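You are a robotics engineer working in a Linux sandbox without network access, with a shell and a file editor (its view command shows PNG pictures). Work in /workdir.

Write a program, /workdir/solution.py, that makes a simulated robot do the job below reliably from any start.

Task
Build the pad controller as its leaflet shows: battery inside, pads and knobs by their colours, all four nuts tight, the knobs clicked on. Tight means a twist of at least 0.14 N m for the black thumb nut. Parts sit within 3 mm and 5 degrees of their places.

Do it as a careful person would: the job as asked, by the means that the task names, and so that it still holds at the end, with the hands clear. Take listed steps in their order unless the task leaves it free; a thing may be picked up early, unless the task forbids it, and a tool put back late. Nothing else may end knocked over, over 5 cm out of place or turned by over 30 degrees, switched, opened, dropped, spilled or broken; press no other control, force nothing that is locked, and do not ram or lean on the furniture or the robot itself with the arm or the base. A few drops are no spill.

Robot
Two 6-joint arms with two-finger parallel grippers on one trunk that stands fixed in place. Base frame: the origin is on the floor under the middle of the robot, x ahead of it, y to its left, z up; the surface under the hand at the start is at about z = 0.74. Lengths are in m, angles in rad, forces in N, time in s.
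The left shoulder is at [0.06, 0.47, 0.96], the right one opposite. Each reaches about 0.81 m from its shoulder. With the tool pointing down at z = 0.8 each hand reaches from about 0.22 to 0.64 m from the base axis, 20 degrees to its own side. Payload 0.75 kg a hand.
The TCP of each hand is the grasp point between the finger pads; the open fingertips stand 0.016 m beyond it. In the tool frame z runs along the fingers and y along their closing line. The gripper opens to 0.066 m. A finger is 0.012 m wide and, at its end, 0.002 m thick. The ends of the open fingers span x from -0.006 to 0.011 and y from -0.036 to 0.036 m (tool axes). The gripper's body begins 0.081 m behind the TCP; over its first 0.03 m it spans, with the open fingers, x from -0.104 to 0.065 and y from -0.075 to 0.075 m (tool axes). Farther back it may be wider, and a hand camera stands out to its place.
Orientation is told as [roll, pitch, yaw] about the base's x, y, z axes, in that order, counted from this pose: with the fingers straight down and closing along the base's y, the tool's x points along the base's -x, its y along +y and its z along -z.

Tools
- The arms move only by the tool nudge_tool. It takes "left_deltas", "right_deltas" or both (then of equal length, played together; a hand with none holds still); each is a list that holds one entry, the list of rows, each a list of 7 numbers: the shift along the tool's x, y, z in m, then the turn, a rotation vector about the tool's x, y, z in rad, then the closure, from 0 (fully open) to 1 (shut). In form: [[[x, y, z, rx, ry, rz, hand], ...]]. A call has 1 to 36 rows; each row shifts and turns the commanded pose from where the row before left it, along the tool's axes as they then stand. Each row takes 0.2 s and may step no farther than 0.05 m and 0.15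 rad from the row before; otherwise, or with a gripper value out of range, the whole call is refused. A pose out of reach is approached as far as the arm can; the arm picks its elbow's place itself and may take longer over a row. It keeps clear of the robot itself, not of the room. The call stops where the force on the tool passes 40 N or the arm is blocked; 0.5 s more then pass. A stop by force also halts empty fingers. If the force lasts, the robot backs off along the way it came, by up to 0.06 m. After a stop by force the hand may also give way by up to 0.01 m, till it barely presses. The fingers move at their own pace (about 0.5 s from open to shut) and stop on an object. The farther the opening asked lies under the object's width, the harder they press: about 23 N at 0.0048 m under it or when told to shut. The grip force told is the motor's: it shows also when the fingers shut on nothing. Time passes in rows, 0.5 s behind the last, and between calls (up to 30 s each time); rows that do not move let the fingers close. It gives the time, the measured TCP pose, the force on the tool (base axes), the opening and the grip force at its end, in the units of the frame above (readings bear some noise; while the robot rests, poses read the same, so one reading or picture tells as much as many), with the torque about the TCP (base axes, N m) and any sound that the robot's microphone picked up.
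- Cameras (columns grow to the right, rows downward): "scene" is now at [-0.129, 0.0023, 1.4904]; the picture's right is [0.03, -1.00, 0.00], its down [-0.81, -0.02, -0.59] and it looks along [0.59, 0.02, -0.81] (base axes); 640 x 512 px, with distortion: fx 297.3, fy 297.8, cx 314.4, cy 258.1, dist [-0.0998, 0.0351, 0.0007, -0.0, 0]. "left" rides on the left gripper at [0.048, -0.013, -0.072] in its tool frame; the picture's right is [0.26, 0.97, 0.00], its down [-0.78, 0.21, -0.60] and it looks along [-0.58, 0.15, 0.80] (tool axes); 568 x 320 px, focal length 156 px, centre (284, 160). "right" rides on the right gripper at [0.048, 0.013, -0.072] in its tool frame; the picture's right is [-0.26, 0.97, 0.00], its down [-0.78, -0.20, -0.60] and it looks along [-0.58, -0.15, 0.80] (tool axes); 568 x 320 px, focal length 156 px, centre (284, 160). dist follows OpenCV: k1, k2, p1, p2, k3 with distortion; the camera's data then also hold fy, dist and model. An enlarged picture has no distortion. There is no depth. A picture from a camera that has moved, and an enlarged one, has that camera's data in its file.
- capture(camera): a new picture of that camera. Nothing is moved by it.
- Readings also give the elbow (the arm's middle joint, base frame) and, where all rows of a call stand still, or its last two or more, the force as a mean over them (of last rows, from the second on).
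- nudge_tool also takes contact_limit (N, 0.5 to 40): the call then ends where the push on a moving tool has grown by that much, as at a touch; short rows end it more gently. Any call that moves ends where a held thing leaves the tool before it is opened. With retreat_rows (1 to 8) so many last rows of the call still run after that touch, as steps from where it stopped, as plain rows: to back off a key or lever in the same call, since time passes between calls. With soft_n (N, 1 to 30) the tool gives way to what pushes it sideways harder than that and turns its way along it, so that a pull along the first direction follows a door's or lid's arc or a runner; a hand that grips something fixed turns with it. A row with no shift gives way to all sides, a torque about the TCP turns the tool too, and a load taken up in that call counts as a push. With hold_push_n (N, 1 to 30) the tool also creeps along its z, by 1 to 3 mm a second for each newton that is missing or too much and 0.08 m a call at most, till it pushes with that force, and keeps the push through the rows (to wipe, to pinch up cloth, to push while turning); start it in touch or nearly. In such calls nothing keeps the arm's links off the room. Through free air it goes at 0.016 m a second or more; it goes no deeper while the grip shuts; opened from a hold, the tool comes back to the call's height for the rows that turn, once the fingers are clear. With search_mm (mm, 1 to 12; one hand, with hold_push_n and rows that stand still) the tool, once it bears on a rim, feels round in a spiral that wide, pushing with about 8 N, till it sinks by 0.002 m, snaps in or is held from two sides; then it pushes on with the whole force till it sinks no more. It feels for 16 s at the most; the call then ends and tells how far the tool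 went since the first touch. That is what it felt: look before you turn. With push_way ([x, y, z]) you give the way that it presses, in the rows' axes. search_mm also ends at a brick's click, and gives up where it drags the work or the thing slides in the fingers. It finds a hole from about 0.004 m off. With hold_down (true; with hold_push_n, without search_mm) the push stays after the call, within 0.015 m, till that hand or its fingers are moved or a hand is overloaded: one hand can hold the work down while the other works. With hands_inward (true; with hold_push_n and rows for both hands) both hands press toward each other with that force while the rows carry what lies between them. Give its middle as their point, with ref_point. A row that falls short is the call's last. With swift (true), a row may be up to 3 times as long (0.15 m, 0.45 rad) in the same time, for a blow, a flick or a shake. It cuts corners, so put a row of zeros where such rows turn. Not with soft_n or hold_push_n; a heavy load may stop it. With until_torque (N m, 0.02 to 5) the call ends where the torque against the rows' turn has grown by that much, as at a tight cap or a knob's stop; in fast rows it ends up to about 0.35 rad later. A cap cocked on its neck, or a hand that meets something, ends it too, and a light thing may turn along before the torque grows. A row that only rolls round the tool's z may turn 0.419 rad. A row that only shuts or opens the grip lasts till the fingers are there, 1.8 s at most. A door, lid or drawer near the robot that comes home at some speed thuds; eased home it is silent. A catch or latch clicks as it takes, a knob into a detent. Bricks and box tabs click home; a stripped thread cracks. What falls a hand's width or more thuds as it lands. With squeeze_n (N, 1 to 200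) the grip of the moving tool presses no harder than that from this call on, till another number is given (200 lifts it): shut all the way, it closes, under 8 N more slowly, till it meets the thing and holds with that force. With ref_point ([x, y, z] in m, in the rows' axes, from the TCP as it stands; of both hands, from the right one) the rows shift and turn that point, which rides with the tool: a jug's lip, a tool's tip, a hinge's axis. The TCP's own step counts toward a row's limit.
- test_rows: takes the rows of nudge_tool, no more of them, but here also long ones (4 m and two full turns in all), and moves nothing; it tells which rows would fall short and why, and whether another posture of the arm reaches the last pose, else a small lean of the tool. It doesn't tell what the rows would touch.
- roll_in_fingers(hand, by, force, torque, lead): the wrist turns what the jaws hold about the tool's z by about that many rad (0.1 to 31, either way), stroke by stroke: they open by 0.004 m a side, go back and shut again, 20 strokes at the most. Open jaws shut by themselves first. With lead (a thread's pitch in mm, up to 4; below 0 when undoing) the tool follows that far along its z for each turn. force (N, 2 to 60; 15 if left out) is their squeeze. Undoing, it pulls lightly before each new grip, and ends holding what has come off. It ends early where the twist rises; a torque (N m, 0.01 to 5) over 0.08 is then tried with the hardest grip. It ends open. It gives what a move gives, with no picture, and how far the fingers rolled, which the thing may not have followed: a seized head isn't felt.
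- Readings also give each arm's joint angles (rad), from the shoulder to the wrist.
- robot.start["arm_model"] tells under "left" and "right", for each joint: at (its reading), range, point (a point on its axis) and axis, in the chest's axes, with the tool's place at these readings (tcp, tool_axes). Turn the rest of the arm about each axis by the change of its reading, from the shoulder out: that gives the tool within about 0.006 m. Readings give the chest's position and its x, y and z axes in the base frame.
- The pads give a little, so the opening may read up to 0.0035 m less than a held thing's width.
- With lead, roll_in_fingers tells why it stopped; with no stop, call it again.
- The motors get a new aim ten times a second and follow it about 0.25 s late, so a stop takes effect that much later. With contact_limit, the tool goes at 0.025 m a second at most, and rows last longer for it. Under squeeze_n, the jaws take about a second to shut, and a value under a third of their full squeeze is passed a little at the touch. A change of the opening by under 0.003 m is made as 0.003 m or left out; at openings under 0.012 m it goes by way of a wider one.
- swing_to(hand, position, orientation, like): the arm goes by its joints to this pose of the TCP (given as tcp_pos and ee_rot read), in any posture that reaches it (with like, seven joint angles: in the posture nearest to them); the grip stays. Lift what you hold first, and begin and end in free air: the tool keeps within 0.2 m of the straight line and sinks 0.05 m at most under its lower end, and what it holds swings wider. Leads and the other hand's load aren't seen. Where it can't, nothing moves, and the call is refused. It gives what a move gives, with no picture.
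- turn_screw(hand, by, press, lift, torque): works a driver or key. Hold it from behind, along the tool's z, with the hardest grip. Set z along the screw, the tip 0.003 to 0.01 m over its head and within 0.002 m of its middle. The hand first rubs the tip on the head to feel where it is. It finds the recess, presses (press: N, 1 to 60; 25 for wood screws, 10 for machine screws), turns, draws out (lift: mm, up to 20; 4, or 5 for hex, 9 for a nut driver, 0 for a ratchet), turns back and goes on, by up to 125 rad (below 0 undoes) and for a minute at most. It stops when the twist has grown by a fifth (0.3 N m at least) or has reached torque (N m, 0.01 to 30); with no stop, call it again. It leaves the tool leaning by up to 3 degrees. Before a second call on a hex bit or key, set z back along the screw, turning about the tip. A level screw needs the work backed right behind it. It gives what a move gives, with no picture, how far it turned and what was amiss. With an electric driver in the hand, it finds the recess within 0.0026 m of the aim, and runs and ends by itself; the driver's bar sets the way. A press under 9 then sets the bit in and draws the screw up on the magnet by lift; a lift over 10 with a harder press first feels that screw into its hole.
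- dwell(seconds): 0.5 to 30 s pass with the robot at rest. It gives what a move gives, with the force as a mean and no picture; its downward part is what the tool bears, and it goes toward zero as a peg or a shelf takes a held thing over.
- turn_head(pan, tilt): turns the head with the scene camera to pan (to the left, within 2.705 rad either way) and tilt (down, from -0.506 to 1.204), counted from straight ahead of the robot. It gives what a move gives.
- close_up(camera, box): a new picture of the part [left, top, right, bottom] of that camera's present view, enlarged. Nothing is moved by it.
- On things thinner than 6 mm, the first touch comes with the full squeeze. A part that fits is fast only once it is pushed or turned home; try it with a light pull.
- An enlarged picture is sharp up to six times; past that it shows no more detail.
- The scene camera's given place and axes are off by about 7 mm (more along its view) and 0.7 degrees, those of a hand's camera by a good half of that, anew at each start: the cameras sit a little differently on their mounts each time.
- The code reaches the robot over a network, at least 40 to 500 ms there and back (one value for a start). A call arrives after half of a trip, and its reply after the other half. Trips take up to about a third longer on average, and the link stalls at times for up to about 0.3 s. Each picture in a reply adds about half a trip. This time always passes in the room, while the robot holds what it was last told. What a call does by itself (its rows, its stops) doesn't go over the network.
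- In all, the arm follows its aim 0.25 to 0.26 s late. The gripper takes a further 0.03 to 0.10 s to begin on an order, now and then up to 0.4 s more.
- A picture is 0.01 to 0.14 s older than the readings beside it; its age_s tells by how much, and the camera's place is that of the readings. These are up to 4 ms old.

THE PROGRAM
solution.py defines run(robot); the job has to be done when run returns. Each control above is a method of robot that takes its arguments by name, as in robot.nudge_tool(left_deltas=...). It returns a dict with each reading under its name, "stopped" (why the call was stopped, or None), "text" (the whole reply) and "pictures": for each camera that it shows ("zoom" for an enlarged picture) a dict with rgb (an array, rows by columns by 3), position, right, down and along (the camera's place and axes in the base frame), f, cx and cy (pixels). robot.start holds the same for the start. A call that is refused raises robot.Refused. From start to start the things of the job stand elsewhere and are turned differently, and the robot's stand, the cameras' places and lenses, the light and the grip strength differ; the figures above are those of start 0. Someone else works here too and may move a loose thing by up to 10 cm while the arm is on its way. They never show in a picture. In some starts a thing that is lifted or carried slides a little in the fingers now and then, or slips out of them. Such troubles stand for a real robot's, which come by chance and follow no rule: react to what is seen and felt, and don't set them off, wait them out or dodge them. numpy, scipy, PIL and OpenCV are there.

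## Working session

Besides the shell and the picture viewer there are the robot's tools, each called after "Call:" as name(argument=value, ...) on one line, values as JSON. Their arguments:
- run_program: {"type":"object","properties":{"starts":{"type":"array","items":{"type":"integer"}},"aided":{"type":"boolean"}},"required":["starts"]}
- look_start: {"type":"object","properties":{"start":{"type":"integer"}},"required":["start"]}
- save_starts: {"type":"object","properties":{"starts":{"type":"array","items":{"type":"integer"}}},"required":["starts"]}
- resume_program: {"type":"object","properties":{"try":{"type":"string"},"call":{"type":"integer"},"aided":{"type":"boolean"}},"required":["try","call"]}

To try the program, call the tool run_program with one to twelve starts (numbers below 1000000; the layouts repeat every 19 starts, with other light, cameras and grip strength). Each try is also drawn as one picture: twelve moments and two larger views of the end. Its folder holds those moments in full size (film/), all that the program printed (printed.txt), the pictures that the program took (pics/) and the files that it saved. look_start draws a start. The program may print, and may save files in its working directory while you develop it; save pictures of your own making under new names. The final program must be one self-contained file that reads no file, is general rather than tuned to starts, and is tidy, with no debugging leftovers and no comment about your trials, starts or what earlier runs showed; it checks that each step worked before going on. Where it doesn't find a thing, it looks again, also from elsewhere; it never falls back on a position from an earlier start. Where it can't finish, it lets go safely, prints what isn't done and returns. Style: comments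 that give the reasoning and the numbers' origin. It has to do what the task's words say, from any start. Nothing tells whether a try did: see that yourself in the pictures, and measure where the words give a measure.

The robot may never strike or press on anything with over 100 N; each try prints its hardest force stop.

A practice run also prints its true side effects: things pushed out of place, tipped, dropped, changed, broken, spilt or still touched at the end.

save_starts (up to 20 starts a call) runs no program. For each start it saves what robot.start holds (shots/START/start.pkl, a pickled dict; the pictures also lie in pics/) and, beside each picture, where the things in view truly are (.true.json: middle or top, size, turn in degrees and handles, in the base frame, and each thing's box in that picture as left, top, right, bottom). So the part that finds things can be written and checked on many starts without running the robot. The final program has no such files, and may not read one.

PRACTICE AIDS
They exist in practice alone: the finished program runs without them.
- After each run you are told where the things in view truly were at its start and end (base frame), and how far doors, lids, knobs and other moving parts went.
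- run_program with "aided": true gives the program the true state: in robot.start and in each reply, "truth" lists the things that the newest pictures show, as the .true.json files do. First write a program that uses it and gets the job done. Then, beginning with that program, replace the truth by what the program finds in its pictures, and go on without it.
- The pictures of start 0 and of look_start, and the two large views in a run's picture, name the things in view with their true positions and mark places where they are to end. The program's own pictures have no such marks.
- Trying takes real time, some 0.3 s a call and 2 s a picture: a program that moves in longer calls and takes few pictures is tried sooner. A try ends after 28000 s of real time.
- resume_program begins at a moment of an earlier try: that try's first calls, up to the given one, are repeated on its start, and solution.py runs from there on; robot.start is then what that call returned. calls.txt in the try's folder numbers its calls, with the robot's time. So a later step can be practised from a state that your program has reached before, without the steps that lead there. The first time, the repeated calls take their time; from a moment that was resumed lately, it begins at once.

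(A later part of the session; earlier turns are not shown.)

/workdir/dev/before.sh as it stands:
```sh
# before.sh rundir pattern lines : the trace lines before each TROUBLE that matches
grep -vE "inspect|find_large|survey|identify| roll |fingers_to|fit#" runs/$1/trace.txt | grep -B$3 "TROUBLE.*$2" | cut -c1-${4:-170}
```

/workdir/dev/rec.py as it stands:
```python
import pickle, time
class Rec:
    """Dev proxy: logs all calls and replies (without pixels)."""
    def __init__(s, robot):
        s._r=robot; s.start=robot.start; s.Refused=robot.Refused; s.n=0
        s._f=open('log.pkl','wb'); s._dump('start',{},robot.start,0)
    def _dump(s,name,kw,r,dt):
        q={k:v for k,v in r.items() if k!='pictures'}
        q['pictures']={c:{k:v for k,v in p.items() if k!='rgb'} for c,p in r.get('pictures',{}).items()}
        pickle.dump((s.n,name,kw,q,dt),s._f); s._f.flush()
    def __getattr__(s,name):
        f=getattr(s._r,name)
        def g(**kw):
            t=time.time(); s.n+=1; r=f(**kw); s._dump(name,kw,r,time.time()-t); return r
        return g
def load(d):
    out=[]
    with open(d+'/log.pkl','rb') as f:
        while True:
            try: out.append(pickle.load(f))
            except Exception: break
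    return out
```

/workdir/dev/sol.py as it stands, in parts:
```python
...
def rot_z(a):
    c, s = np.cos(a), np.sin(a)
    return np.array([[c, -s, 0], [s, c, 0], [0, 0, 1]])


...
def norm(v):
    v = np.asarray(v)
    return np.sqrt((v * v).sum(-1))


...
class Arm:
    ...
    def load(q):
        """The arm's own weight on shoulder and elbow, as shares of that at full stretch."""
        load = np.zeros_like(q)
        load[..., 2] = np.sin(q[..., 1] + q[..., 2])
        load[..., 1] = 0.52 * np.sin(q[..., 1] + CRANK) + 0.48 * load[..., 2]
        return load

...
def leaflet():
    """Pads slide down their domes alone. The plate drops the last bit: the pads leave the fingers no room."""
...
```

Call:
run_program(starts=[51,59,62,63,64,65,66,69,71,75,79,80], aided=true)

```text
start 51: the program ran to its end; ended at 1640 s after 1461 calls; force stops 0; side effects: none; picture: runs/030_start51/film.png
truly, at the start (base frame, m): pad controller case middle [0.583, 0.031, 0.765], turned 90.0 degrees; block battery middle [0.397, 0.059, 0.748], turned -142.0 degrees; green circuit board middle [0.637, 0.282, 0.769], turned -142.0 degrees; red drum pad middle [0.386, 0.158, 0.747], turned -104.0 degrees; yellow drum pad middle [0.335, -0.01, 0.747], turned -72.0 degrees; green drum pad middle [0.335, 0.327, 0.747], turned -107.0 degrees; blue drum pad middle [0.396, 0.209, 0.747], turned 159.0 degrees; blue drum pad middle [0.336, 0.154, 0.747], turned -5.0 degrees; red drum pad middle [0.333, 0.226, 0.747], turned -23.0 degrees; yellow drum pad middle [0.449, 0.289, 0.747], turned -109.0 degrees; green drum pad middle [0.402, -0.004, 0.747], turned -151.0 degrees; white face plate middle [0.601, -0.278, 0.759], turned -95.0 degrees; black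 thumb nut middle [0.472, -0.028, 0.747], turned 166.0 degrees; black thumb nut middle [0.392, -0.125, 0.747], turned -151.0 degrees; black thumb nut middle [0.297, -0.096, 0.747], turned -167.0 degrees; black thumb nut middle [0.482, -0.252, 0.747], turned -28.0 degrees
truly, at the end (base frame, m): pad controller case middle [0.341, 0.011, 0.765], turned 87.0 degrees; block battery middle [0.34, 0.011, 0.758], turned 88.0 degrees; green circuit board middle [0.341, 0.011, 0.779], turned 88.0 degrees; red drum pad middle [0.337, -0.043, 0.777], turned -92.0 degrees; yellow drum pad middle [0.338, -0.007, 0.777], turned -92.0 degrees; green drum pad middle [0.385, 0.064, 0.777], turned -2.0 degrees; blue drum pad middle [0.341, 0.065, 0.777], turned 178.0 degrees; blue drum pad middle [0.381, -0.044, 0.777], turned 88.0 degrees; red drum pad middle [0.382, -0.008, 0.777], turned -92.0 degrees; yellow drum pad middle [0.383, 0.028, 0.777], turned 178.0 degrees; green drum pad middle [0.339, 0.029, 0.777], turned -92.0 degrees; white face plate middle [0.34, 0.012, 0.778], turned 87.0 degrees; black thumb nut middle [0.287, 0.099, 0.786], turned 166.0 degrees; black thumb nut middle [0.402, 0.094, 0.786], turned 118.0 degrees; black thumb nut middle [0.279, -0.073, 0.786], turned 178.0 degrees; black thumb nut middle [0.395, -0.078, 0.786], turned -30.0 degrees
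Trouble: the battery is not where it was.
The pad controller is built.
calls 1461 pics 315 real 2200 cpu 61

start 59: the program ran to its end; ended at 1605 s after 1497 calls; force stops 0; side effects: none; picture: runs/030_start59/film.png
truly, at the start (base frame, m): pad controller case middle [0.531, 0.023, 0.765], turned 73.0 degrees; block battery middle [0.309, 0.036, 0.748], turned -98.0 degrees; green circuit board middle [0.463, 0.356, 0.76], turned 117.0 degrees; red drum pad middle [0.404, 0.192, 0.747], turned -116.0 degrees; yellow drum pad middle [0.39, 0.032, 0.747], turned -129.0 degrees; green drum pad middle [0.288, 0.33, 0.747], turned -66.0 degrees; blue drum pad middle [0.388, 0.255, 0.747], turned -103.0 degrees; blue drum pad middle [0.317, 0.13, 0.747], turned -166.0 degrees; red drum pad middle [0.302, 0.216, 0.747], turned 90.0 degrees; yellow drum pad middle [0.376, 0.326, 0.747], turned -82.0 degrees; green drum pad middle [0.395, 0.089, 0.747], turned -109.0 degrees; white face plate middle [0.629, -0.233, 0.759], turned -98.0 degrees; black thumb nut middle [0.387, -0.122, 0.747], turned -79.0 degrees; black thumb nut middle [0.327, -0.051, 0.747], turned 159.0 degrees; black thumb nut middle [0.421, -0.23, 0.747], turned -115.0 degrees; black thumb nut middle [0.456, -0.303, 0.747], turned 37.0 degrees
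truly, at the end (base frame, m): pad controller case middle [0.351, -0.017, 0.765], turned 87.0 degrees; block battery middle [0.351, -0.017, 0.756], turned 87.0 degrees; green circuit board middle [0.351, -0.017, 0.779], turned 87.0 degrees; red drum pad middle [0.347, -0.071, 0.777], turned -93.0 degrees; yellow drum pad middle [0.349, -0.035, 0.777], turned 177.0 degrees; green drum pad middle [0.396, 0.035, 0.777], turned -2.0 degrees; blue drum pad middle [0.352, 0.037, 0.777], turned -93.0 degrees; blue drum pad middle [0.391, -0.073, 0.777], turned -93.0 degrees; red drum pad middle [0.392, -0.037, 0.777], turned 177.0 degrees; yellow drum pad middle [0.394, -0.001, 0.777], turned 177.0 degrees; green drum pad middle [0.35, 0.001, 0.777], turned -93.0 degrees; white face plate middle [0.351, -0.017, 0.778], turned 87.0 degrees; black thumb nut middle [0.297, 0.071, 0.786], turned -110.0 degrees; black thumb nut middle [0.289, -0.101, 0.786], turned 170.0 degrees; black thumb nut middle [0.413, 0.066, 0.786], turned -12.0 degrees; black thumb nut middle [0.404, -0.106, 0.786], turned 33.0 degrees
Trouble: the right arm stopped in row 19 (right hand): the held thing left the tool.
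The pad controller is built.
calls 1497 pics 323 real 2224 cpu 58

start 62: the program ran to its end; ended at 1814 s after 1514 calls; force stops 0; side effects: none; picture: runs/030_start62/film.png
truly, at the start (base frame, m): pad controller case middle [0.565, 0.09, 0.765], turned 97.0 degrees; block battery middle [0.303, 0.082, 0.748], turned -126.0 degrees; green circuit board middle [0.343, 0.38, 0.761], turned -106.0 degrees; red drum pad middle [0.372, 0.18, 0.747], turned 108.0 degrees; yellow drum pad middle [0.306, 0.156, 0.747], turned 147.0 degrees; green drum pad middle [0.387, 0.279, 0.747], turned 129.0 degrees; blue drum pad middle [0.446, 0.215, 0.747], turned 43.0 degrees; blue drum pad middle [0.324, 0.222, 0.747], turned -169.0 degrees; red drum pad middle [0.425, 0.372, 0.747], turned -114.0 degrees; yellow drum pad middle [0.328, 0.275, 0.748], turned -146.0 degrees; green drum pad middle [0.444, 0.088, 0.747], turned 38.0 degrees; white face plate middle [0.558, -0.164, 0.759], turned -91.0 degrees; black thumb nut middle [0.42, -0.04, 0.747], turned 160.0 degrees; black thumb nut middle [0.399, 0.024, 0.747], turned -111.0 degrees; black thumb nut middle [0.416, -0.174, 0.747], turned 51.0 degrees; black thumb nut middle [0.339, -0.232, 0.747], turned 106.0 degrees
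truly, at the end (base frame, m): pad controller case middle [0.35, -0.038, 0.765], turned 90.0 degrees; block battery middle [0.351, -0.039, 0.758], turned 89.0 degrees; green circuit board middle [0.35, -0.038, 0.779], turned 90.0 degrees; red drum pad middle [0.348, -0.092, 0.777], turned -180.0 degrees; yellow drum pad middle [0.348, -0.057, 0.777], turned -1.0 degrees; green drum pad middle [0.392, 0.015, 0.777], turned -180.0 degrees; blue drum pad middle [0.392, -0.092, 0.777], turned 89.0 degrees; blue drum pad middle [0.348, 0.016, 0.777], turned -90.0 degrees; red drum pad middle [0.392, -0.056, 0.777], turned -90.0 degrees; yellow drum pad middle [0.391, -0.02, 0.777], turned 0.0 degrees; green drum pad middle [0.348, -0.02, 0.777], turned 90.0 degrees; white face plate middle [0.35, -0.038, 0.778], turned 90.0 degrees; black thumb nut middle [0.407, -0.125, 0.786], turned 175.0 degrees; black thumb nut middle [0.291, -0.124, 0.786], turned 156.0 degrees; black thumb nut middle [0.408, 0.047, 0.786], turned -43.0 degrees; black thumb nut middle [0.292, 0.048, 0.786], turned 104.0 degrees
Trouble: the right arm stopped in row 23 (right hand): the held thing left the tool.
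The pad controller is built.
calls 1514 pics 327 real 2506 cpu 57

start 63: the program ran to its end; ended at 1879 s after 1419 calls; force stops 0; side effects: none; picture: runs/030_start63/film.png
truly, at the start (base frame, m): pad controller case middle [0.563, 0.018, 0.765], turned 91.0 degrees; block battery middle [0.443, -0.017, 0.748], turned 52.0 degrees; green circuit board middle [0.475, 0.272, 0.768], turned 162.0 degrees; red drum pad middle [0.305, 0.075, 0.747], turned -95.0 degrees; yellow drum pad middle [0.349, 0.026, 0.747], turned 92.0 degrees; green drum pad middle [0.3, 0.339, 0.747], turned -78.0 degrees; blue drum pad middle [0.389, 0.229, 0.747], turned -80.0 degrees; blue drum pad middle [0.285, 0.18, 0.747], turned -114.0 degrees; red drum pad middle [0.309, 0.258, 0.747], turned -77.0 degrees; green drum pad middle [0.452, 0.143, 0.747], turned -11.0 degrees; white face plate middle [0.562, -0.281, 0.759], turned -92.0 degrees; black thumb nut middle [0.4, -0.09, 0.747], turned -58.0 degrees; black thumb nut middle [0.552, -0.125, 0.747], turned -28.0 degrees; black thumb nut middle [0.459, -0.336, 0.747], turned -5.0 degrees; black thumb nut middle [0.375, -0.3, 0.747], turned -12.0 degrees; small orange knob middle [0.401, -0.223, 0.748], turned 115.0 degrees
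truly, at the end (base frame, m): pad controller case middle [0.35, -0.027, 0.765], turned 93.0 degrees; block battery middle [0.35, -0.027, 0.756], turned 93.0 degrees; green circuit board middle [0.35, -0.027, 0.779], turned 93.0 degrees; red drum pad middle [0.352, -0.08, 0.777], turned -87.0 degrees; yellow drum pad middle [0.35, -0.044, 0.777], turned -177.0 degrees; green drum pad middle [0.389, 0.03, 0.777], turned 3.0 degrees; blue drum pad middle [0.346, 0.027, 0.777], turned -87.0 degrees; blue drum pad middle [0.395, -0.078, 0.777], turned 91.0 degrees; red drum pad middle [0.393, -0.042, 0.777], turned 3.0 degrees; yellow drum pad middle [0.391, -0.006, 0.777], turned -87.0 degrees; green drum pad middle [0.347, -0.008, 0.777], turned 3.0 degrees; white face plate middle [0.35, -0.027, 0.778], turned 93.0 degrees; black thumb nut middle [0.288, 0.056, 0.786], turned -52.0 degrees; black thumb nut middle [0.404, 0.061, 0.786], turned 24.0 degrees; black thumb nut middle [0.297, -0.116, 0.786], turned -8.0 degrees; black thumb nut middle [0.413, -0.11, 0.786], turned -24.0 degrees
The pad controller is built.
calls 1419 pics 306 real 2654 cpu 51

start 64: the program ran to its end; ended at 1854 s after 1522 calls; force stops 0; side effects: none; picture: runs/030_start64/film.png
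truly, at the start (base frame, m): pad controller case middle [0.563, -0.101, 0.765], turned 90.0 degrees; block battery middle [0.4, -0.072, 0.748], turned -173.0 degrees; green circuit board middle [0.525, 0.221, 0.765], turned -13.0 degrees; red drum pad middle [0.441, 0.073, 0.747], turned -177.0 degrees; yellow drum pad middle [0.388, 0.016, 0.747], turned -80.0 degrees; green drum pad middle [0.373, 0.09, 0.747], turned 38.0 degrees; blue drum pad middle [0.368, 0.162, 0.747], turned -69.0 degrees; blue drum pad middle [0.315, -0.021, 0.747], turned 6.0 degrees; red drum pad middle [0.306, 0.217, 0.747], turned 14.0 degrees; green drum pad middle [0.454, 0.024, 0.747], turned 72.0 degrees; white face plate middle [0.595, -0.358, 0.759], turned -86.0 degrees; black thumb nut middle [0.411, -0.158, 0.747], turned -3.0 degrees; black thumb nut middle [0.382, -0.23, 0.747], turned 48.0 degrees; black thumb nut middle [0.393, -0.31, 0.747], turned -57.0 degrees; black thumb nut middle [0.485, -0.409, 0.747], turned 62.0 degrees; small orange knob middle [0.323, -0.077, 0.748], turned 37.0 degrees
truly, at the end (base frame, m): pad controller case middle [0.354, 0.004, 0.765], turned 92.0 degrees; block battery middle [0.355, 0.005, 0.756], turned 91.0 degrees; green circuit board middle [0.354, 0.004, 0.779], turned 91.0 degrees; red drum pad middle [0.396, -0.012, 0.777], turned 91.0 degrees; yellow drum pad middle [0.352, -0.013, 0.777], turned 1.0 degrees; green drum pad middle [0.395, 0.059, 0.777], turned 1.0 degrees; blue drum pad middle [0.351, 0.058, 0.777], turned 1.0 degrees; blue drum pad middle [0.397, -0.048, 0.777], turned -88.0 degrees; red drum pad middle [0.353, -0.049, 0.777], turned 91.0 degrees; yellow drum pad middle [0.396, 0.023, 0.777], turned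 -178.0 degrees; green drum pad middle [0.352, 0.023, 0.777], turned 91.0 degrees; white face plate middle [0.353, 0.005, 0.778], turned 91.0 degrees; black thumb nut middle [0.294, 0.089, 0.786], turned -43.0 degrees; black thumb nut middle [0.409, 0.092, 0.786], turned 110.0 degrees; black thumb nut middle [0.414, -0.08, 0.786], turned -39.0 degrees; black thumb nut middle [0.298, -0.083, 0.786], turned 109.0 degrees
Trouble: the blue pad is not where it was.
The pad controller is built.
calls 1522 pics 327 real 2617 cpu 62

start 65: the program ran to its end; ended at 1686 s after 1547 calls; force stops 0; side effects: none; picture: runs/030_start65/film.png
truly, at the start (base frame, m): pad controller case middle [0.615, -0.068, 0.765], turned -75.0 degrees; block battery middle [0.465, -0.092, 0.748], turned 89.0 degrees; green circuit board middle [0.517, 0.274, 0.761], turned 176.0 degrees; red drum pad middle [0.485, 0.132, 0.747], turned 12.0 degrees; yellow drum pad middle [0.384, 0.0, 0.747], turned -91.0 degrees; green drum pad middle [0.372, 0.173, 0.747], turned -108.0 degrees; blue drum pad middle [0.421, 0.051, 0.747], turned -43.0 degrees; blue drum pad middle [0.332, 0.024, 0.747], turned 152.0 degrees; red drum pad middle [0.436, 0.13, 0.747], turned -66.0 degrees; yellow drum pad middle [0.542, 0.227, 0.748], turned -138.0 degrees; green drum pad middle [0.486, 0.008, 0.747], turned 178.0 degrees; white face plate middle [0.624, -0.311, 0.759], turned -79.0 degrees; black thumb nut middle [0.458, -0.15, 0.747], turned 99.0 degrees; black thumb nut middle [0.408, -0.143, 0.747], turned 99.0 degrees; black thumb nut middle [0.458, -0.201, 0.747], turned -1.0 degrees; black thumb nut middle [0.485, -0.37, 0.747], turned 67.0 degrees
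truly, at the end (base frame, m): pad controller case middle [0.389, -0.012, 0.765], turned 89.0 degrees; green circuit board middle [0.389, -0.012, 0.779], turned 89.0 degrees; red drum pad middle [0.431, -0.031, 0.777], turned 0.0 degrees; yellow drum pad middle [0.387, -0.03, 0.777], turned -1.0 degrees; green drum pad middle [0.432, 0.041, 0.777], turned -92.0 degrees; blue drum pad middle [0.43, -0.066, 0.777], turned 89.0 degrees; blue drum pad middle [0.389, 0.042, 0.777], turned 179.0 degrees; red drum pad middle [0.386, -0.066, 0.777], turned 0.0 degrees; yellow drum pad middle [0.431, 0.005, 0.777], turned 179.0 degrees; green drum pad middle [0.388, 0.006, 0.777], turned -91.0 degrees; white face plate middle [0.388, -0.012, 0.778], turned 89.0 degrees; black thumb nut middle [0.448, 0.074, 0.786], turned 42.0 degrees; black thumb nut middle [0.332, 0.075, 0.786], turned 28.0 degrees; black thumb nut middle [0.446, -0.098, 0.786], turned -32.0 degrees; black thumb nut middle [0.33, -0.097, 0.786], turned 88.0 degrees; small orange knob middle [0.346, 0.047, 0.788], turned -93.0 degrees
The pad controller is built.
calls 1547 pics 330 real 2415 cpu 61

start 66: the program ran to its end; ended at 1568 s after 1477 calls; force stops 0; side effects: none; picture: runs/030_start66/film.png
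truly, at the start (base frame, m): pad controller case middle [0.597, 0.053, 0.765], turned 77.0 degrees; block battery middle [0.396, 0.095, 0.748], turned 79.0 degrees; green circuit board middle [0.511, 0.376, 0.768], turned 84.0 degrees; red drum pad middle [0.381, 0.167, 0.747], turned -96.0 degrees; yellow drum pad middle [0.332, 0.115, 0.747], turned -110.0 degrees; green drum pad middle [0.333, 0.372, 0.747], turned 89.0 degrees; blue drum pad middle [0.438, 0.297, 0.747], turned -68.0 degrees; blue drum pad middle [0.418, 0.231, 0.747], turned -69.0 degrees; red drum pad middle [0.355, 0.259, 0.747], turned -108.0 degrees; green drum pad middle [0.508, 0.234, 0.747], turned -113.0 degrees; white face plate middle [0.621, -0.221, 0.759], turned -72.0 degrees; black thumb nut middle [0.463, -0.02, 0.747], turned 145.0 degrees; black thumb nut middle [0.441, 0.037, 0.747], turned 64.0 degrees; black thumb nut middle [0.39, -0.044, 0.747], turned 108.0 degrees; black thumb nut middle [0.467, -0.188, 0.747], turned -4.0 degrees; small orange knob middle [0.441, 0.126, 0.748], turned -47.0 degrees
truly, at the end (base frame, m): pad controller case middle [0.401, -0.026, 0.765], turned 92.0 degrees; block battery middle [0.4, -0.024, 0.755], turned 92.0 degrees; green circuit board middle [0.401, -0.025, 0.779], turned 92.0 degrees; red drum pad middle [0.401, -0.08, 0.777], turned 92.0 degrees; yellow drum pad middle [0.4, -0.044, 0.777], turned -88.0 degrees; green drum pad middle [0.441, 0.03, 0.777], turned 179.0 degrees; blue drum pad middle [0.397, 0.028, 0.777], turned -88.0 degrees; blue drum pad middle [0.445, -0.078, 0.777], turned 2.0 degrees; red drum pad middle [0.444, -0.042, 0.777], turned 92.0 degrees; yellow drum pad middle [0.443, -0.006, 0.777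], turned -88.0 degrees; green drum pad middle [0.399, -0.008, 0.777], turned -88.0 degrees; white face plate middle [0.402, -0.025, 0.778], turned 92.0 degrees; black thumb nut middle [0.346, -0.114, 0.786], turned 135.0 degrees; black thumb nut middle [0.462, -0.109, 0.786], turned -38.0 degrees; black thumb nut middle [0.34, 0.058, 0.786], turned 110.0 degrees; black thumb nut middle [0.456, 0.063, 0.786], turned 48.0 degrees
Trouble: the nut is not where it was.
Trouble: the right arm stopped in row 9 (right hand): the held thing left the tool.
The pad controller is built.
calls 1477 pics 330 real 2133 cpu 64

start 69: the program ran to its end; ended at 1966 s after 1423 calls; force stops 0; side effects: none; picture: runs/030_start69/film.png
truly, at the start (base frame, m): pad controller case middle [0.552, -0.002, 0.765], turned -90.0 degrees; block battery middle [0.357, 0.074, 0.748], turned -161.0 degrees; green circuit board middle [0.374, 0.375, 0.762], turned 87.0 degrees; red drum pad middle [0.462, 0.187, 0.747], turned 165.0 degrees; yellow drum pad middle [0.333, 0.242, 0.747], turned 81.0 degrees; blue drum pad middle [0.444, 0.235, 0.747], turned -84.0 degrees; blue drum pad middle [0.371, 0.188, 0.747], turned -163.0 degrees; red drum pad middle [0.315, 0.179, 0.747], turned 82.0 degrees; green drum pad middle [0.433, 0.05, 0.747], turned 21.0 degrees; white face plate middle [0.575, -0.257, 0.759], turned -95.0 degrees; black thumb nut middle [0.345, -0.122, 0.747], turned -49.0 degrees; black thumb nut middle [0.357, -0.019, 0.747], turned 73.0 degrees; black thumb nut middle [0.443, -0.161, 0.747], turned -22.0 degrees; black thumb nut middle [0.397, -0.239, 0.747], turned -83.0 degrees; small orange knob middle [0.431, -0.03, 0.748], turned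 -65.0 degrees; small black knob middle [0.361, -0.335, 0.748], turned -145.0 degrees
truly, at the end (base frame, m): pad controller case middle [0.375, -0.033, 0.765], turned -68.0 degrees; block battery middle [0.374, -0.033, 0.756], turned -68.0 degrees; green circuit board middle [0.376, -0.033, 0.779], turned -68.0 degrees; red drum pad middle [0.358, 0.018, 0.777], turned 111.0 degrees; yellow drum pad middle [0.343, -0.065, 0.777], turned -69.0 degrees; green drum pad middle [0.384, -0.048, 0.777], turned 112.0 degrees; blue drum pad middle [0.316, 0.002, 0.777], turned -68.0 degrees; blue drum pad middle [0.397, -0.082, 0.777], turned -68.0 degrees; red drum pad middle [0.331, -0.031, 0.777], turned 22.0 degrees; yellow drum pad middle [0.371, -0.016, 0.777], turned 112.0 degrees; green drum pad middle [0.356, -0.099, 0.777], turned 112.0 degrees; white face plate middle [0.376, -0.033, 0.778], turned -68.0 degrees; black thumb nut middle [0.353, -0.134, 0.786], turned -69.0 degrees; black thumb nut middle [0.397, 0.069, 0.786], turned 111.0 degrees; black thumb nut middle [0.289, 0.026, 0.786], turned -29.0 degrees; black thumb nut middle [0.461, -0.091, 0.786], turned -69.0 degrees
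The pad controller is built.
calls 1423 pics 310 real 2735 cpu 54

start 71: the program ran to its end; ended at 1572 s after 1354 calls; force stops 0; side effects: none; picture: runs/030_start71/film.png
truly, at the start (base frame, m): pad controller case middle [0.572, 0.012, 0.765], turned -90.0 degrees; block battery middle [0.432, -0.003, 0.748], turned 102.0 degrees; green circuit board middle [0.568, 0.338, 0.761], turned 20.0 degrees; red drum pad middle [0.423, 0.163, 0.747], turned 10.0 degrees; yellow drum pad middle [0.319, 0.153, 0.747], turned -126.0 degrees; green drum pad middle [0.281, 0.341, 0.747], turned 79.0 degrees; blue drum pad middle [0.448, 0.117, 0.747], turned 100.0 degrees; blue drum pad middle [0.285, 0.239, 0.747], turned 85.0 degrees; red drum pad middle [0.356, 0.226, 0.747], turned -116.0 degrees; yellow drum pad middle [0.372, 0.314, 0.747], turned -92.0 degrees; green drum pad middle [0.455, 0.057, 0.747], turned 166.0 degrees; white face plate middle [0.577, -0.26, 0.759], turned -86.0 degrees; black thumb nut middle [0.459, -0.072, 0.747], turned -30.0 degrees; black thumb nut middle [0.414, -0.091, 0.747], turned 39.0 degrees; black thumb nut middle [0.38, -0.194, 0.747], turned 154.0 degrees; black thumb nut middle [0.423, -0.339, 0.747], turned 29.0 degrees
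truly, at the end (base frame, m): pad controller case middle [0.354, -0.011, 0.765], turned -179.0 degrees; block battery middle [0.354, -0.01, 0.756], turned -179.0 degrees; green circuit board middle [0.354, -0.01, 0.779], turned -179.0 degrees; red drum pad middle [0.408, -0.011, 0.777], turned 1.0 degrees; yellow drum pad middle [0.372, -0.012, 0.777], turned -179.0 degrees; green drum pad middle [0.3, 0.03, 0.777], turned -89.0 degrees; blue drum pad middle [0.3, -0.013, 0.777], turned 90.0 degrees; blue drum pad middle [0.407, 0.033, 0.777], turned 1.0 degrees; red drum pad middle [0.372, 0.032, 0.777], turned -89.0 degrees; yellow drum pad middle [0.336, 0.032, 0.777], turned -89.0 degrees; green drum pad middle [0.336, -0.012, 0.777], turned -179.0 degrees; white face plate middle [0.353, -0.011, 0.778], turned -179.0 degrees; black thumb nut middle [0.267, 0.045, 0.786], turned 32.0 degrees; black thumb nut middle [0.439, 0.049, 0.786], turned -19.0 degrees; black thumb nut middle [0.441, -0.067, 0.786], turned 126.0 degrees; black thumb nut middle [0.269, -0.071, 0.786], turned 77.0 degrees
Trouble: the green pad is not where it was.
The pad controller is built.
calls 1354 pics 311 real 2144 cpu 57

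start 75: the program ran to its end; ended at 1695 s after 1471 calls; force stops 0; side effects: none; picture: runs/030_start75/film.png
truly, at the start (base frame, m): pad controller case middle [0.557, -0.021, 0.765], turned -87.0 degrees; block battery middle [0.377, 0.027, 0.748], turned 166.0 degrees; green circuit board middle [0.506, 0.275, 0.768], turned 12.0 degrees; red drum pad middle [0.47, 0.141, 0.747], turned 93.0 degrees; yellow drum pad middle [0.38, 0.097, 0.747], turned 101.0 degrees; green drum pad middle [0.297, 0.308, 0.747], turned -108.0 degrees; blue drum pad middle [0.339, 0.242, 0.747], turned 30.0 degrees; blue drum pad middle [0.296, 0.162, 0.747], turned -80.0 degrees; red drum pad middle [0.29, 0.247, 0.747], turned 81.0 degrees; yellow drum pad middle [0.353, 0.336, 0.747], turned 12.0 degrees; green drum pad middle [0.439, 0.062, 0.747], turned -178.0 degrees; white face plate middle [0.553, -0.253, 0.759], turned -94.0 degrees; black thumb nut middle [0.41, -0.019, 0.747], turned 102.0 degrees; black thumb nut middle [0.397, -0.148, 0.747], turned -139.0 degrees; black thumb nut middle [0.385, -0.192, 0.747], turned -84.0 degrees; black thumb nut middle [0.377, -0.276, 0.747], turned -48.0 degrees
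truly, at the end (base frame, m): pad controller case middle [0.347, 0.01, 0.765], turned -90.0 degrees; block battery middle [0.347, 0.01, 0.757], turned -90.0 degrees; green circuit board middle [0.348, 0.01, 0.779], turned -90.0 degrees; red drum pad middle [0.306, 0.028, 0.777], turned 91.0 degrees; yellow drum pad middle [0.306, -0.008, 0.777], turned 90.0 degrees; green drum pad middle [0.35, -0.007, 0.777], turned 0.0 degrees; blue drum pad middle [0.306, 0.064, 0.777], turned 0.0 degrees; blue drum pad middle [0.35, -0.043, 0.777], turned 0.0 degrees; red drum pad middle [0.35, 0.065, 0.777], turned 90.0 degrees; yellow drum pad middle [0.349, 0.029, 0.777], turned 0.0 degrees; green drum pad middle [0.306, -0.044, 0.777], turned -90.0 degrees; white face plate middle [0.347, 0.01, 0.778], turned -90.0 degrees; black thumb nut middle [0.29, -0.077, 0.786], turned 162.0 degrees; black thumb nut middle [0.289, 0.095, 0.786], turned -57.0 degrees; black thumb nut middle [0.405, 0.096, 0.786], turned -4.0 degrees; black thumb nut middle [0.406, -0.076, 0.786], turned -58.0 degrees
The pad controller is built.
calls 1471 pics 318 real 2374 cpu 54

start 79: the program ran to its end; ended at 2232 s after 1575 calls; force stops 0; side effects: none; picture: runs/030_start79/film.png
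truly, at the start (base frame, m): pad controller case middle [0.615, 0.136, 0.765], turned -96.0 degrees; block battery middle [0.392, 0.111, 0.748], turned 138.0 degrees; green circuit board middle [0.553, 0.393, 0.768], turned -56.0 degrees; red drum pad middle [0.374, 0.297, 0.747], turned -64.0 degrees; yellow drum pad middle [0.467, 0.144, 0.747], turned -143.0 degrees; green drum pad middle [0.445, 0.442, 0.747], turned -77.0 degrees; blue drum pad middle [0.448, 0.295, 0.747], turned -103.0 degrees; blue drum pad middle [0.387, 0.407, 0.747], turned 117.0 degrees; red drum pad middle [0.395, 0.349, 0.747], turned 33.0 degrees; green drum pad middle [0.409, 0.208, 0.747], turned -65.0 degrees; white face plate middle [0.617, -0.116, 0.759], turned -89.0 degrees; black thumb nut middle [0.489, 0.005, 0.747], turned -5.0 degrees; black thumb nut middle [0.473, 0.074, 0.747], turned 107.0 degrees; black thumb nut middle [0.434, -0.076, 0.747], turned -129.0 degrees; black thumb nut middle [0.475, -0.252, 0.747], turned -31.0 degrees; small orange knob middle [0.386, -0.029, 0.748], turned -133.0 degrees
truly, at the end (base frame, m): pad controller case middle [0.38, -0.055, 0.765], turned 91.0 degrees; block battery middle [0.379, -0.056, 0.756], turned 90.0 degrees; green circuit board middle [0.381, -0.055, 0.779], turned 91.0 degrees; red drum pad middle [0.379, -0.109, 0.777], turned 1.0 degrees; yellow drum pad middle [0.379, -0.073, 0.777], turned 91.0 degrees; green drum pad middle [0.422, 0.0, 0.777], turned -1.0 degrees; blue drum pad middle [0.423, -0.108, 0.777], turned -179.0 degrees; blue drum pad middle [0.378, -0.001, 0.777], turned -179.0 degrees; red drum pad middle [0.423, -0.072, 0.777], turned 91.0 degrees; yellow drum pad middle [0.422, -0.036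, 0.777], turned -89.0 degrees; green drum pad middle [0.379, -0.037, 0.777], turned 1.0 degrees; white face plate middle [0.38, -0.055, 0.778], turned 91.0 degrees; black thumb nut middle [0.439, -0.141, 0.786], turned 39.0 degrees; black thumb nut middle [0.436, 0.031, 0.786], turned 62.0 degrees; black thumb nut middle [0.323, -0.142, 0.786], turned -146.0 degrees; black thumb nut middle [0.32, 0.03, 0.786], turned -16.0 degrees
Trouble: the fingers closed to 0 mm on the nut.
Trouble: the plate is not at its place.
The pad controller is built.
calls 1575 pics 338 real 2989 cpu 79

start 80: the program ran to its end; ended at 2262 s after 1583 calls; force stops 0; side effects: none; picture: runs/030_start80/film.png
truly, at the start (base frame, m): pad controller case middle [0.64, -0.105, 0.765], turned -90.0 degrees; block battery middle [0.508, -0.144, 0.748], turned 33.0 degrees; green circuit board middle [0.702, 0.161, 0.767], turned 98.0 degrees; red drum pad middle [0.458, -0.007, 0.747], turned -81.0 degrees; yellow drum pad middle [0.503, 0.077, 0.747], turned 22.0 degrees; green drum pad middle [0.404, 0.273, 0.747], turned 88.0 degrees; blue drum pad middle [0.474, 0.137, 0.747], turned -69.0 degrees; blue drum pad middle [0.406, 0.016, 0.747], turned -9.0 degrees; red drum pad middle [0.399, 0.129, 0.747], turned 74.0 degrees; yellow drum pad middle [0.412, 0.206, 0.747], turned 57.0 degrees; green drum pad middle [0.584, 0.074, 0.747], turned -12.0 degrees; white face plate middle [0.631, -0.352, 0.759], turned -90.0 degrees; black thumb nut middle [0.537, -0.071, 0.747], turned 5.0 degrees; black thumb nut middle [0.493, -0.211, 0.747], turned 86.0 degrees; black thumb nut middle [0.463, -0.283, 0.747], turned -149.0 degrees; black thumb nut middle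 [0.502, -0.337, 0.747], turned 170.0 degrees
truly, at the end (base frame, m): pad controller case middle [0.421, -0.017, 0.765], turned 101.0 degrees; green circuit board middle [0.421, -0.017, 0.779], turned 102.0 degrees; red drum pad middle [0.43, -0.07, 0.777], turned -169.0 degrees; yellow drum pad middle [0.422, -0.035, 0.777], turned 13.0 degrees; green drum pad middle [0.451, 0.044, 0.777], turned -172.0 degrees; blue drum pad middle [0.473, -0.061, 0.777], turned -78.0 degrees; blue drum pad middle [0.408, 0.035, 0.777], turned 11.0 degrees; red drum pad middle [0.465, -0.026, 0.777], turned 101.0 degrees; yellow drum pad middle [0.458, 0.009, 0.777], turned 11.0 degrees; green drum pad middle [0.415, 0.0, 0.777], turned -78.0 degrees; white face plate middle [0.42, -0.017, 0.778], turned 101.0 degrees; black thumb nut middle [0.494, -0.09, 0.786], turned 62.0 degrees; black thumb nut middle [0.347, 0.056, 0.786], turned 134.0 degrees; black thumb nut middle [0.461, 0.079, 0.786], turned 161.0 degrees; black thumb nut middle [0.381, -0.113, 0.786], turned 180.0 degrees; small orange knob middle [0.365, 0.031, 0.788], turned 106.0 degrees
Trouble: the left arm stopped in row 1 (left hand): the held thing left the tool.
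The pad controller is built.
calls 1583 pics 328 real 3016 cpu 63
```

```bash
cd /workdir && cat > dev/judge.py <<'E'
"""judge.py RUN..: true end poses relative to the case (aided runs), worst per kind: mm / tilt / turn"""
import sys,glob; sys.path.insert(0,'/workdir/dev')
from tools import *
import sol
for d in sorted(sum((glob.glob(f'/workdir/runs/{r}_start*') for r in sys.argv[1:]),[])):
    T=[x[3]['truth'] for x in load(d) if x[3].get('truth')]; out=[]
    for name,z in (('battery',755.6),('board',778.6),('pad',777.1),('plate',777.9),('nut',786.4),('knob',787.9)):
        t=next((t for t in T[::-1] if any(x['name'].endswith(name) for x in t) and any(x['name'].endswith('case') for x in t)),None)
        c=next(x for x in t if x['name'].endswith('case')); R=sol.rot_z(c['yaw']*sol.DEG); w=[]
        for x in t:
            if x['name'].endswith(name):
                p=(np.array(x['centre'])-[*c['centre'][:2],z/1e3])@R*1e3
                e=min((p-[*s.at[:2,3]*1e3,0] for s in sol.leaflet() if s.kind.name==name and (name not in('pad','knob') or s.kind.colour in x['name'])),key=np.linalg.norm)
                per={'pad':90,'nut':1e-3,'knob':1e-3}.get(name,360)
                w.append((np.linalg.norm(e),x['tilt'],abs((x['yaw']-c['yaw']+per/2)%per-per/2),e[2]))
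        w=np.max(w,0); out.append(f'{name[:4]} {w[0]:.1f}/{w[1]:.0f}/{w[2]:.0f}'+(f' dz{w[3]:.1f}' if name=='battery' else ''))
    print(d.split('/')[-1],'  '.join(out))
E
python dev/judge.py 029 030; for s in 51 62 75; do grep -A14 "> seat.*battery" runs/030_start$s/trace.txt | grep -E "lower|is_seated" | cut -c1-200; done
```

```text
 216    290     lower left (341.8 15.1 28.8 y-89.8 t0.4) = 2.01 F[-5.1  8.2  8.8] tool(342.1 16.3 30.8 y-89.7 t0.5) [6 calls] 
 219    292     lower left (341.8 15.1 28.8 y-89.8 t0.4) = 4.54 F[-0.3  0.5  7.8] tool(342.5 13.2 33.3 y-89.8 t0.7) [2 calls] 
 221    294     lower left (341.8 15.1 28.8 y-89.8 t0.4) = 9.71 F[-2.2  1.3  8.3] tool(342.6 12.3 38.5 y-89.6 t0.5)  
 234    304     lower left (341.7 15.1 29.0 y-89.8 t0.4) = 1.93 F[-2.9  5.4  6.5] tool(342.0 15.5 30.9 y-89.7 t0.4) [6 calls] 
 236    306     lower left (341.7 15.1 29.0 y-89.8 t0.4) = 6.99 F[ 1.5 -1.4  1.2] tool(342.2 14.1 36.0 y-89.8 t0.3)  
 241    310     lower left (341.7 15.1 29.0 y-89.8 t0.4) = 3.48 F[-1.  -0.9  3.2] tool(341.2 15.2 32.5 y-89.7 t0.3) [4 calls] 
 247    314     fit#74 is_seated s0.96 L129 d[-0.3  0.5  2.8  0.7  0.7 -0.2]
 247    314   is_seated left battery(341.0 20.1 9.5 y90.4 t0.3) (341.3 20.1 5.9 y90.1 t0.1) = True (341.1 19.4 7.3 y89.7 t0.3) true-est [ -2.1 -10.4   3.2] y90.0 t2  
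 259    366     lower left (355.4 -37.3 27.1 y89.7 t10.0) = 1.12 F[-3.7  7.7  5.7] tool(356.3 -37.6 28.2 y89.6 t10.1) [6 calls] 
 265    371     fit#75 is_seated s0.84 L141 d[-0.9 -0.9  2.9 -0.6 -0.2 -0.6]
 265    371     fit#75 is_seated s0.94 L140 d[ 0.5 -1.  -1.8 -2.1 -4.3 -1.2]
 265    371   is_seated left battery(356.4 -41.5 9.0 y89.7 t0.1) (355.8 -41.1 8.4 y89.9 t0.4) = True (356.4 -41.6 9.9 y89.2 t0.6) true-est [-4.3 -0.3 -0.4] y89.0 t0  
 236    325     lower right (346.8 6.2 32.7 y-90.6 t12.1) = 0.20 F[-4.5 -6.6  7.5] tool(345.9 5.3 32.9 y-90.7 t11.8) [6 calls] 
 242    329     fit#70 is_seated s0.99 L101 d[ 0.5 -1.3 -1.5 -0.3  0.2 -0.3]
 242    329   is_seated right battery(345.1 9.7 6.2 y-90.3 t0.4) (346.2 10.8 6.0 y-90.2 t0.1) = True (345.1 10.4 5.4 y-90.7 t0.1) true-est [ 3.9 -1.4  3.1] y-91.0 t4  Traceback (most recent call last):
  File "/workdir/dev/judge.py", line 9, in <module>
    c=next(x for x in t if x['name'].endswith('case')); R=sol.rot_z(c['yaw']*sol.DEG); w=[]
                      ^
TypeError: 'NoneType' object is not iterable
```

```bash
cd /workdir && sed -i "s/^        c=next(x for x in t if x\['name'\].endswith('case'))/        if not t: continue\n&/" dev/judge.py && python dev/judge.py 029 030 | sed 's/knob [0-9]\{2,\}\.[0-9].*//'
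```

```text
029_start43 batt 0.6/0/0 dz-0.6  boar 1.5/0/0  pad 1.7/0/1  plat 1.0/0/0  nut 1.2/0/0
029_start48 batt 1.5/0/0 dz0.4  boar 0.4/0/1  pad 1.4/0/1  plat 1.0/0/0  nut 1.5/0/0  knob 1.4/0/0
029_start49 batt 1.5/1/0 dz0.4  boar 1.1/0/0  pad 1.4/0/1  plat 0.1/0/0  nut 0.6/0/0
029_start51 batt 1.1/0/1 dz0.4  boar 0.4/0/0  pad 1.7/0/1  plat 1.0/0/0  nut 819.0/42/0
029_start53 batt 0.4/0/0 dz0.4  boar 0.4/0/0  pad 1.6/0/1  plat 0.1/0/0  nut 1.0/0/0
029_start54 batt 1.1/0/0 dz0.4  boar 1.5/0/0  pad 1.3/0/1  plat 1.4/0/0  nut 0.6/0/0
029_start55 batt 1.1/0/0 dz0.4  boar 0.4/0/0  pad 0.8/0/1  plat 1.0/0/0  nut 1.1/0/0  knob 0.6/0/0
029_start56 batt 0.4/0/0 dz0.4  boar 1.1/0/0  pad 1.4/0/1  plat 0.1/0/0  nut 1.5/0/0
029_start57 batt 1.1/0/0 dz0.4  boar 0.4/0/0  pad 0.7/0/1  plat 1.0/0/0  nut 0.6/0/0  knob 0.6/0/0
029_start58 batt 1.5/0/0 dz0.4  boar 1.1/0/0  pad 1.4/0/1  plat 1.0/0/0  nut 1.1/0/0  knob 1.0/0/0
029_start60 batt 1.1/0/1 dz0.4  boar 0.4/0/0  pad 1.3/0/1  plat 1.0/0/1  nut 1.5/0/0  knob 0.7/0/0
029_start61 batt 1.1/1/0 dz0.4  boar 1.5/0/0  pad 2.2/0/1  plat 1.0/0/0  nut 1.1/0/0
030_start51 batt 2.6/2/1 dz2.4  boar 0.4/0/1  pad 1.5/0/1  plat 1.4/0/0  nut 1.5/0/0
030_start59 batt 0.4/0/0 dz0.4  boar 0.4/0/0  pad 1.0/0/1  plat 0.1/0/0  nut 1.3/0/0
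030_start62 batt 2.8/0/1 dz2.4  boar 0.4/0/0  pad 1.0/0/1  plat 0.1/0/0  nut 1.5/0/0
030_start63 batt 0.4/0/0 dz0.4  boar 0.4/0/0  pad 1.6/0/2  plat 0.1/0/0  nut 1.2/0/0  knob 0.4/0/0
030_start64 batt 1.5/0/1 dz0.4  boar 0.4/0/1  pad 1.4/0/1  plat 1.4/0/1  nut 1.5/0/0  knob 0.6/0/0
030_start65 batt 2.3/1/0 dz0.4  boar 0.4/0/0  pad 1.1/0/1  plat 1.0/0/0  nut 1.2/0/0
030_start66 batt 2.3/0/0 dz-0.6  boar 1.1/0/0  pad 0.9/0/3  plat 1.4/0/0  nut 1.1/0/0  knob 0.6/0/0
030_start69 batt 1.1/0/0 dz0.4  boar 1.1/0/0  pad 2.0/0/1  plat 1.0/0/0  nut 1.1/0/0  knob 0.6/0/0
030_start71 batt 1.1/0/0 dz0.4  boar 1.1/0/0  pad 1.5/0/1  plat 1.0/0/0  nut 0.6/0/0
030_start75 batt 1.4/4/0 dz1.4  boar 1.1/0/0  pad 1.4/0/1  plat 0.1/0/0  nut 1.5/0/0
030_start79 batt 1.5/3/1 dz0.4  boar 1.1/0/0  pad 1.3/0/2  plat 0.1/0/0  nut 1.2/0/0  knob 0.8/0/0
030_start80 batt 0.4/0/0 dz0.4  boar 0.4/0/1  pad 1.1/0/3  plat 1.0/0/0  nut 0.8/0/0
```

```bash
cd /workdir && for d in runs/029_start* runs/030_start*; do awk '/> seat.*battery/{on=1} on&&/heard/{printf "%s ", $NF} on&&/ lower /{s=$0; sub(/.*= /,"",s); sub(/ tool.*/,"",s)} on&&/is_seated [lr]/{printf "%s; ", s; exit}' $d/trace.txt; done; echo; n=$(grep -B6 "> seat.*battery" runs/030_start62/trace.txt | grep -o "fit#[0-9]* sight " | tail -1 | tr -dc 0-9); python dev/show.py runs/030_start62 2 700 75- $n- runs/030_start75 70- runs/030_start51 74-
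```

```text
0.27 F[-2.4  4.7  8.7]; 0.50 F[-0.5 -1.9  8.5]; 0.88 F[-4.9 -8.1  7.8]; 0.40 F[-0.9  2.7  3.8]; 0.62 F[-4.5 -8.4  8.7]; -0.08 F[-2.9  5.3  5.3]; -0.84 F[-4.2  5.4  4.4]; 0.32 F[-1.6  2.4  9.8]; 0.78 F[-1.9 -2.2  6.1]; 0.46 F[-1.8 -3.1  6. ]; -0.40 F[-4.  -1.7  8.8]; -1.03 F[-7.5 -8.7  9. ]; 3.48 F[-1.  -0.9  3.2]; -0.32 F[-1.2 -2.7  6. ]; 1.12 F[-3.7  7.7  5.7]; 0.51 F[-2.7 -4.7  8. ]; 1.06 F[-0.1 -1.1  2.8]; 0.05 F[-5.7 -8.5  6.2]; 0.65 F[-5.8  8.6  7.8]; 0.42 F[-5.   5.1  7.2]; -0.12 F[-3.1  5.3  5.4]; 0.20 F[-4.5 -6.6  7.5]; -1.09 F[-5.9  9.2  6.8]; 0.49 F[-2.  -3.4  4.3]; 
```

View /tmp/a.png

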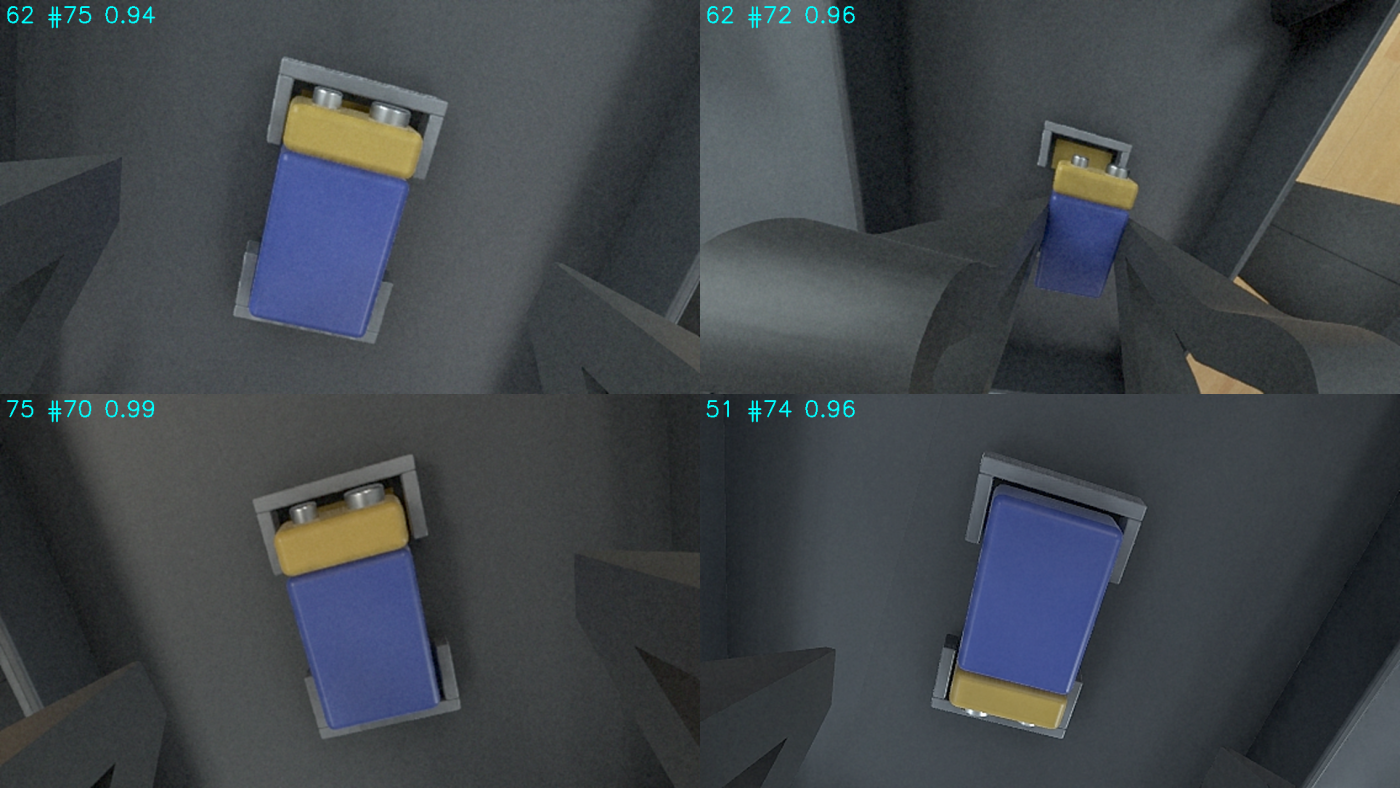

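```bash
cd /workdir && for s in 59 62 66 80; do sh dev/before.sh 030_start$s "left the tool" 3 150 | grep -vE "TROUBLE|!!"; done; sh dev/before.sh 030_start79 "closed to" 3 150;  sh dev/before.sh 030_start79 "not at its" 7 150; grep -A60 "TROUBLE.*not at its" runs/030_start79/trace.txt | grep -E "STEP|is_seated|> pick|sight right plate|hunt" | cut -c1-150 | head -6
```

```text
 563    648   sight_load right = None held tip-in-part [ 0.1  3.8 -0.4] up-in-tool [10.   0.2] gap 6.0 true-est [ 8.5 -5.  -0.8] y-98.0 t0  
 563    648 > mount right slot plate [0. 0.] (0.0 0.0 -703.1 y0.0 t0.0)
 559    736   sight_load right = None held tip-in-part [-0.2  3.  -1.8] up-in-tool [-10.2   0.1] gap 6.0 true-est [-0.8 -0.6 -0.8] y-91.0 t0  
 559    736 > mount right slot plate [0. 0.] (0.0 -0.0 -703.1 y0.0 t0.0)
 541    632   sight_load right = None held tip-in-part [-0.1  4.  -1.7] up-in-tool [-10.3   0.1] gap 6.0 true-est [ 7.   8.9 -0.2] y-72.0 t0  
 541    632 > mount right slot plate [0. 0.] (0.0 0.0 -703.1 y0.0 t0.0)
 123    215     sight right nut(485.1 2.1 -0.0 y-150.0 t0.0) = None (484.0 1.7 0.3 y-150.0 t0.0) true-est [ 5.   3.3 -0.8] y-5.0 t0  
 124    217     settle (477.2 -2.3 36.7 y-150.0 t20.0) 1.80 = 1.41   
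 125    218     settle (477.2 -2.3 24.7 y-150.0 t20.0) 1.20 = 1.07   
 127    221     TROUBLE pick the fingers closed to 0 mm on the nut
 700   1054   sight_load right = None held tip-in-part [-0.1  4.7  1.2] up-in-tool [-28.1  -0.1] gap 6.1 true-est [6.  4.  0.4] y-89.0 t0  
 700   1054 > mount right slot plate [0. 0.] (0.0 0.0 -703.1 y0.0 t0.0)
 703   1064   check_unmoved right case(377.2 -59.9 0.8 y89.1 t0.1) = None   
 704   1064   sight_load right = None held tip-in-part [-0.1  4.6  1.3] up-in-tool [-28.  -0.] gap 6.1 true-est [ 4.8  2.  -0.5] y90.0 t1  
 704   1064   > seat right slot plate [0. 0.] (376.6 -59.9 55.0 y179.1 t28.1)
 711   1073     settle (376.6 -59.9 72.3 y179.1 t28.1) 0.80 arr(4, 3) = 1.38  [7 calls] 
 716   1078     lower right (376.6 -59.9 63.3 y179.1 t28.1) = -1.16 F[5.8 5.1 8.9] tool(376.3 -59.9 62.1 y179.1 t28.4) [5 calls] 
 721   1084   TROUBLE is_seated the plate is not at its place
 721   1084   TROUBLE is_seated the plate is not at its place
 727   1093 STEP 10 slot plate [0. 0.]
 729   1102   fit#184 is_seated s0.84 L1844 d[ 0.6  0.2 -0.6 -0.2 -0.2 -0. ]
 729   1102   fit#184 is_seated s0.85 L1854 d[ 0.6  0.2 -4.6 -0.2 -0.2 -0. ]
 729   1102 is_seated right plate(377.8 -57.9 37.7 y89.2 t0.1) (377.2 -59.8 37.7 y89.1 t0.1) = True (377.1 -59.3 37.1 y89.1 t0.1) true-est [ 4.9  3.3 
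 735   1107 STEP 11 slot nut [-86. -58.]
```

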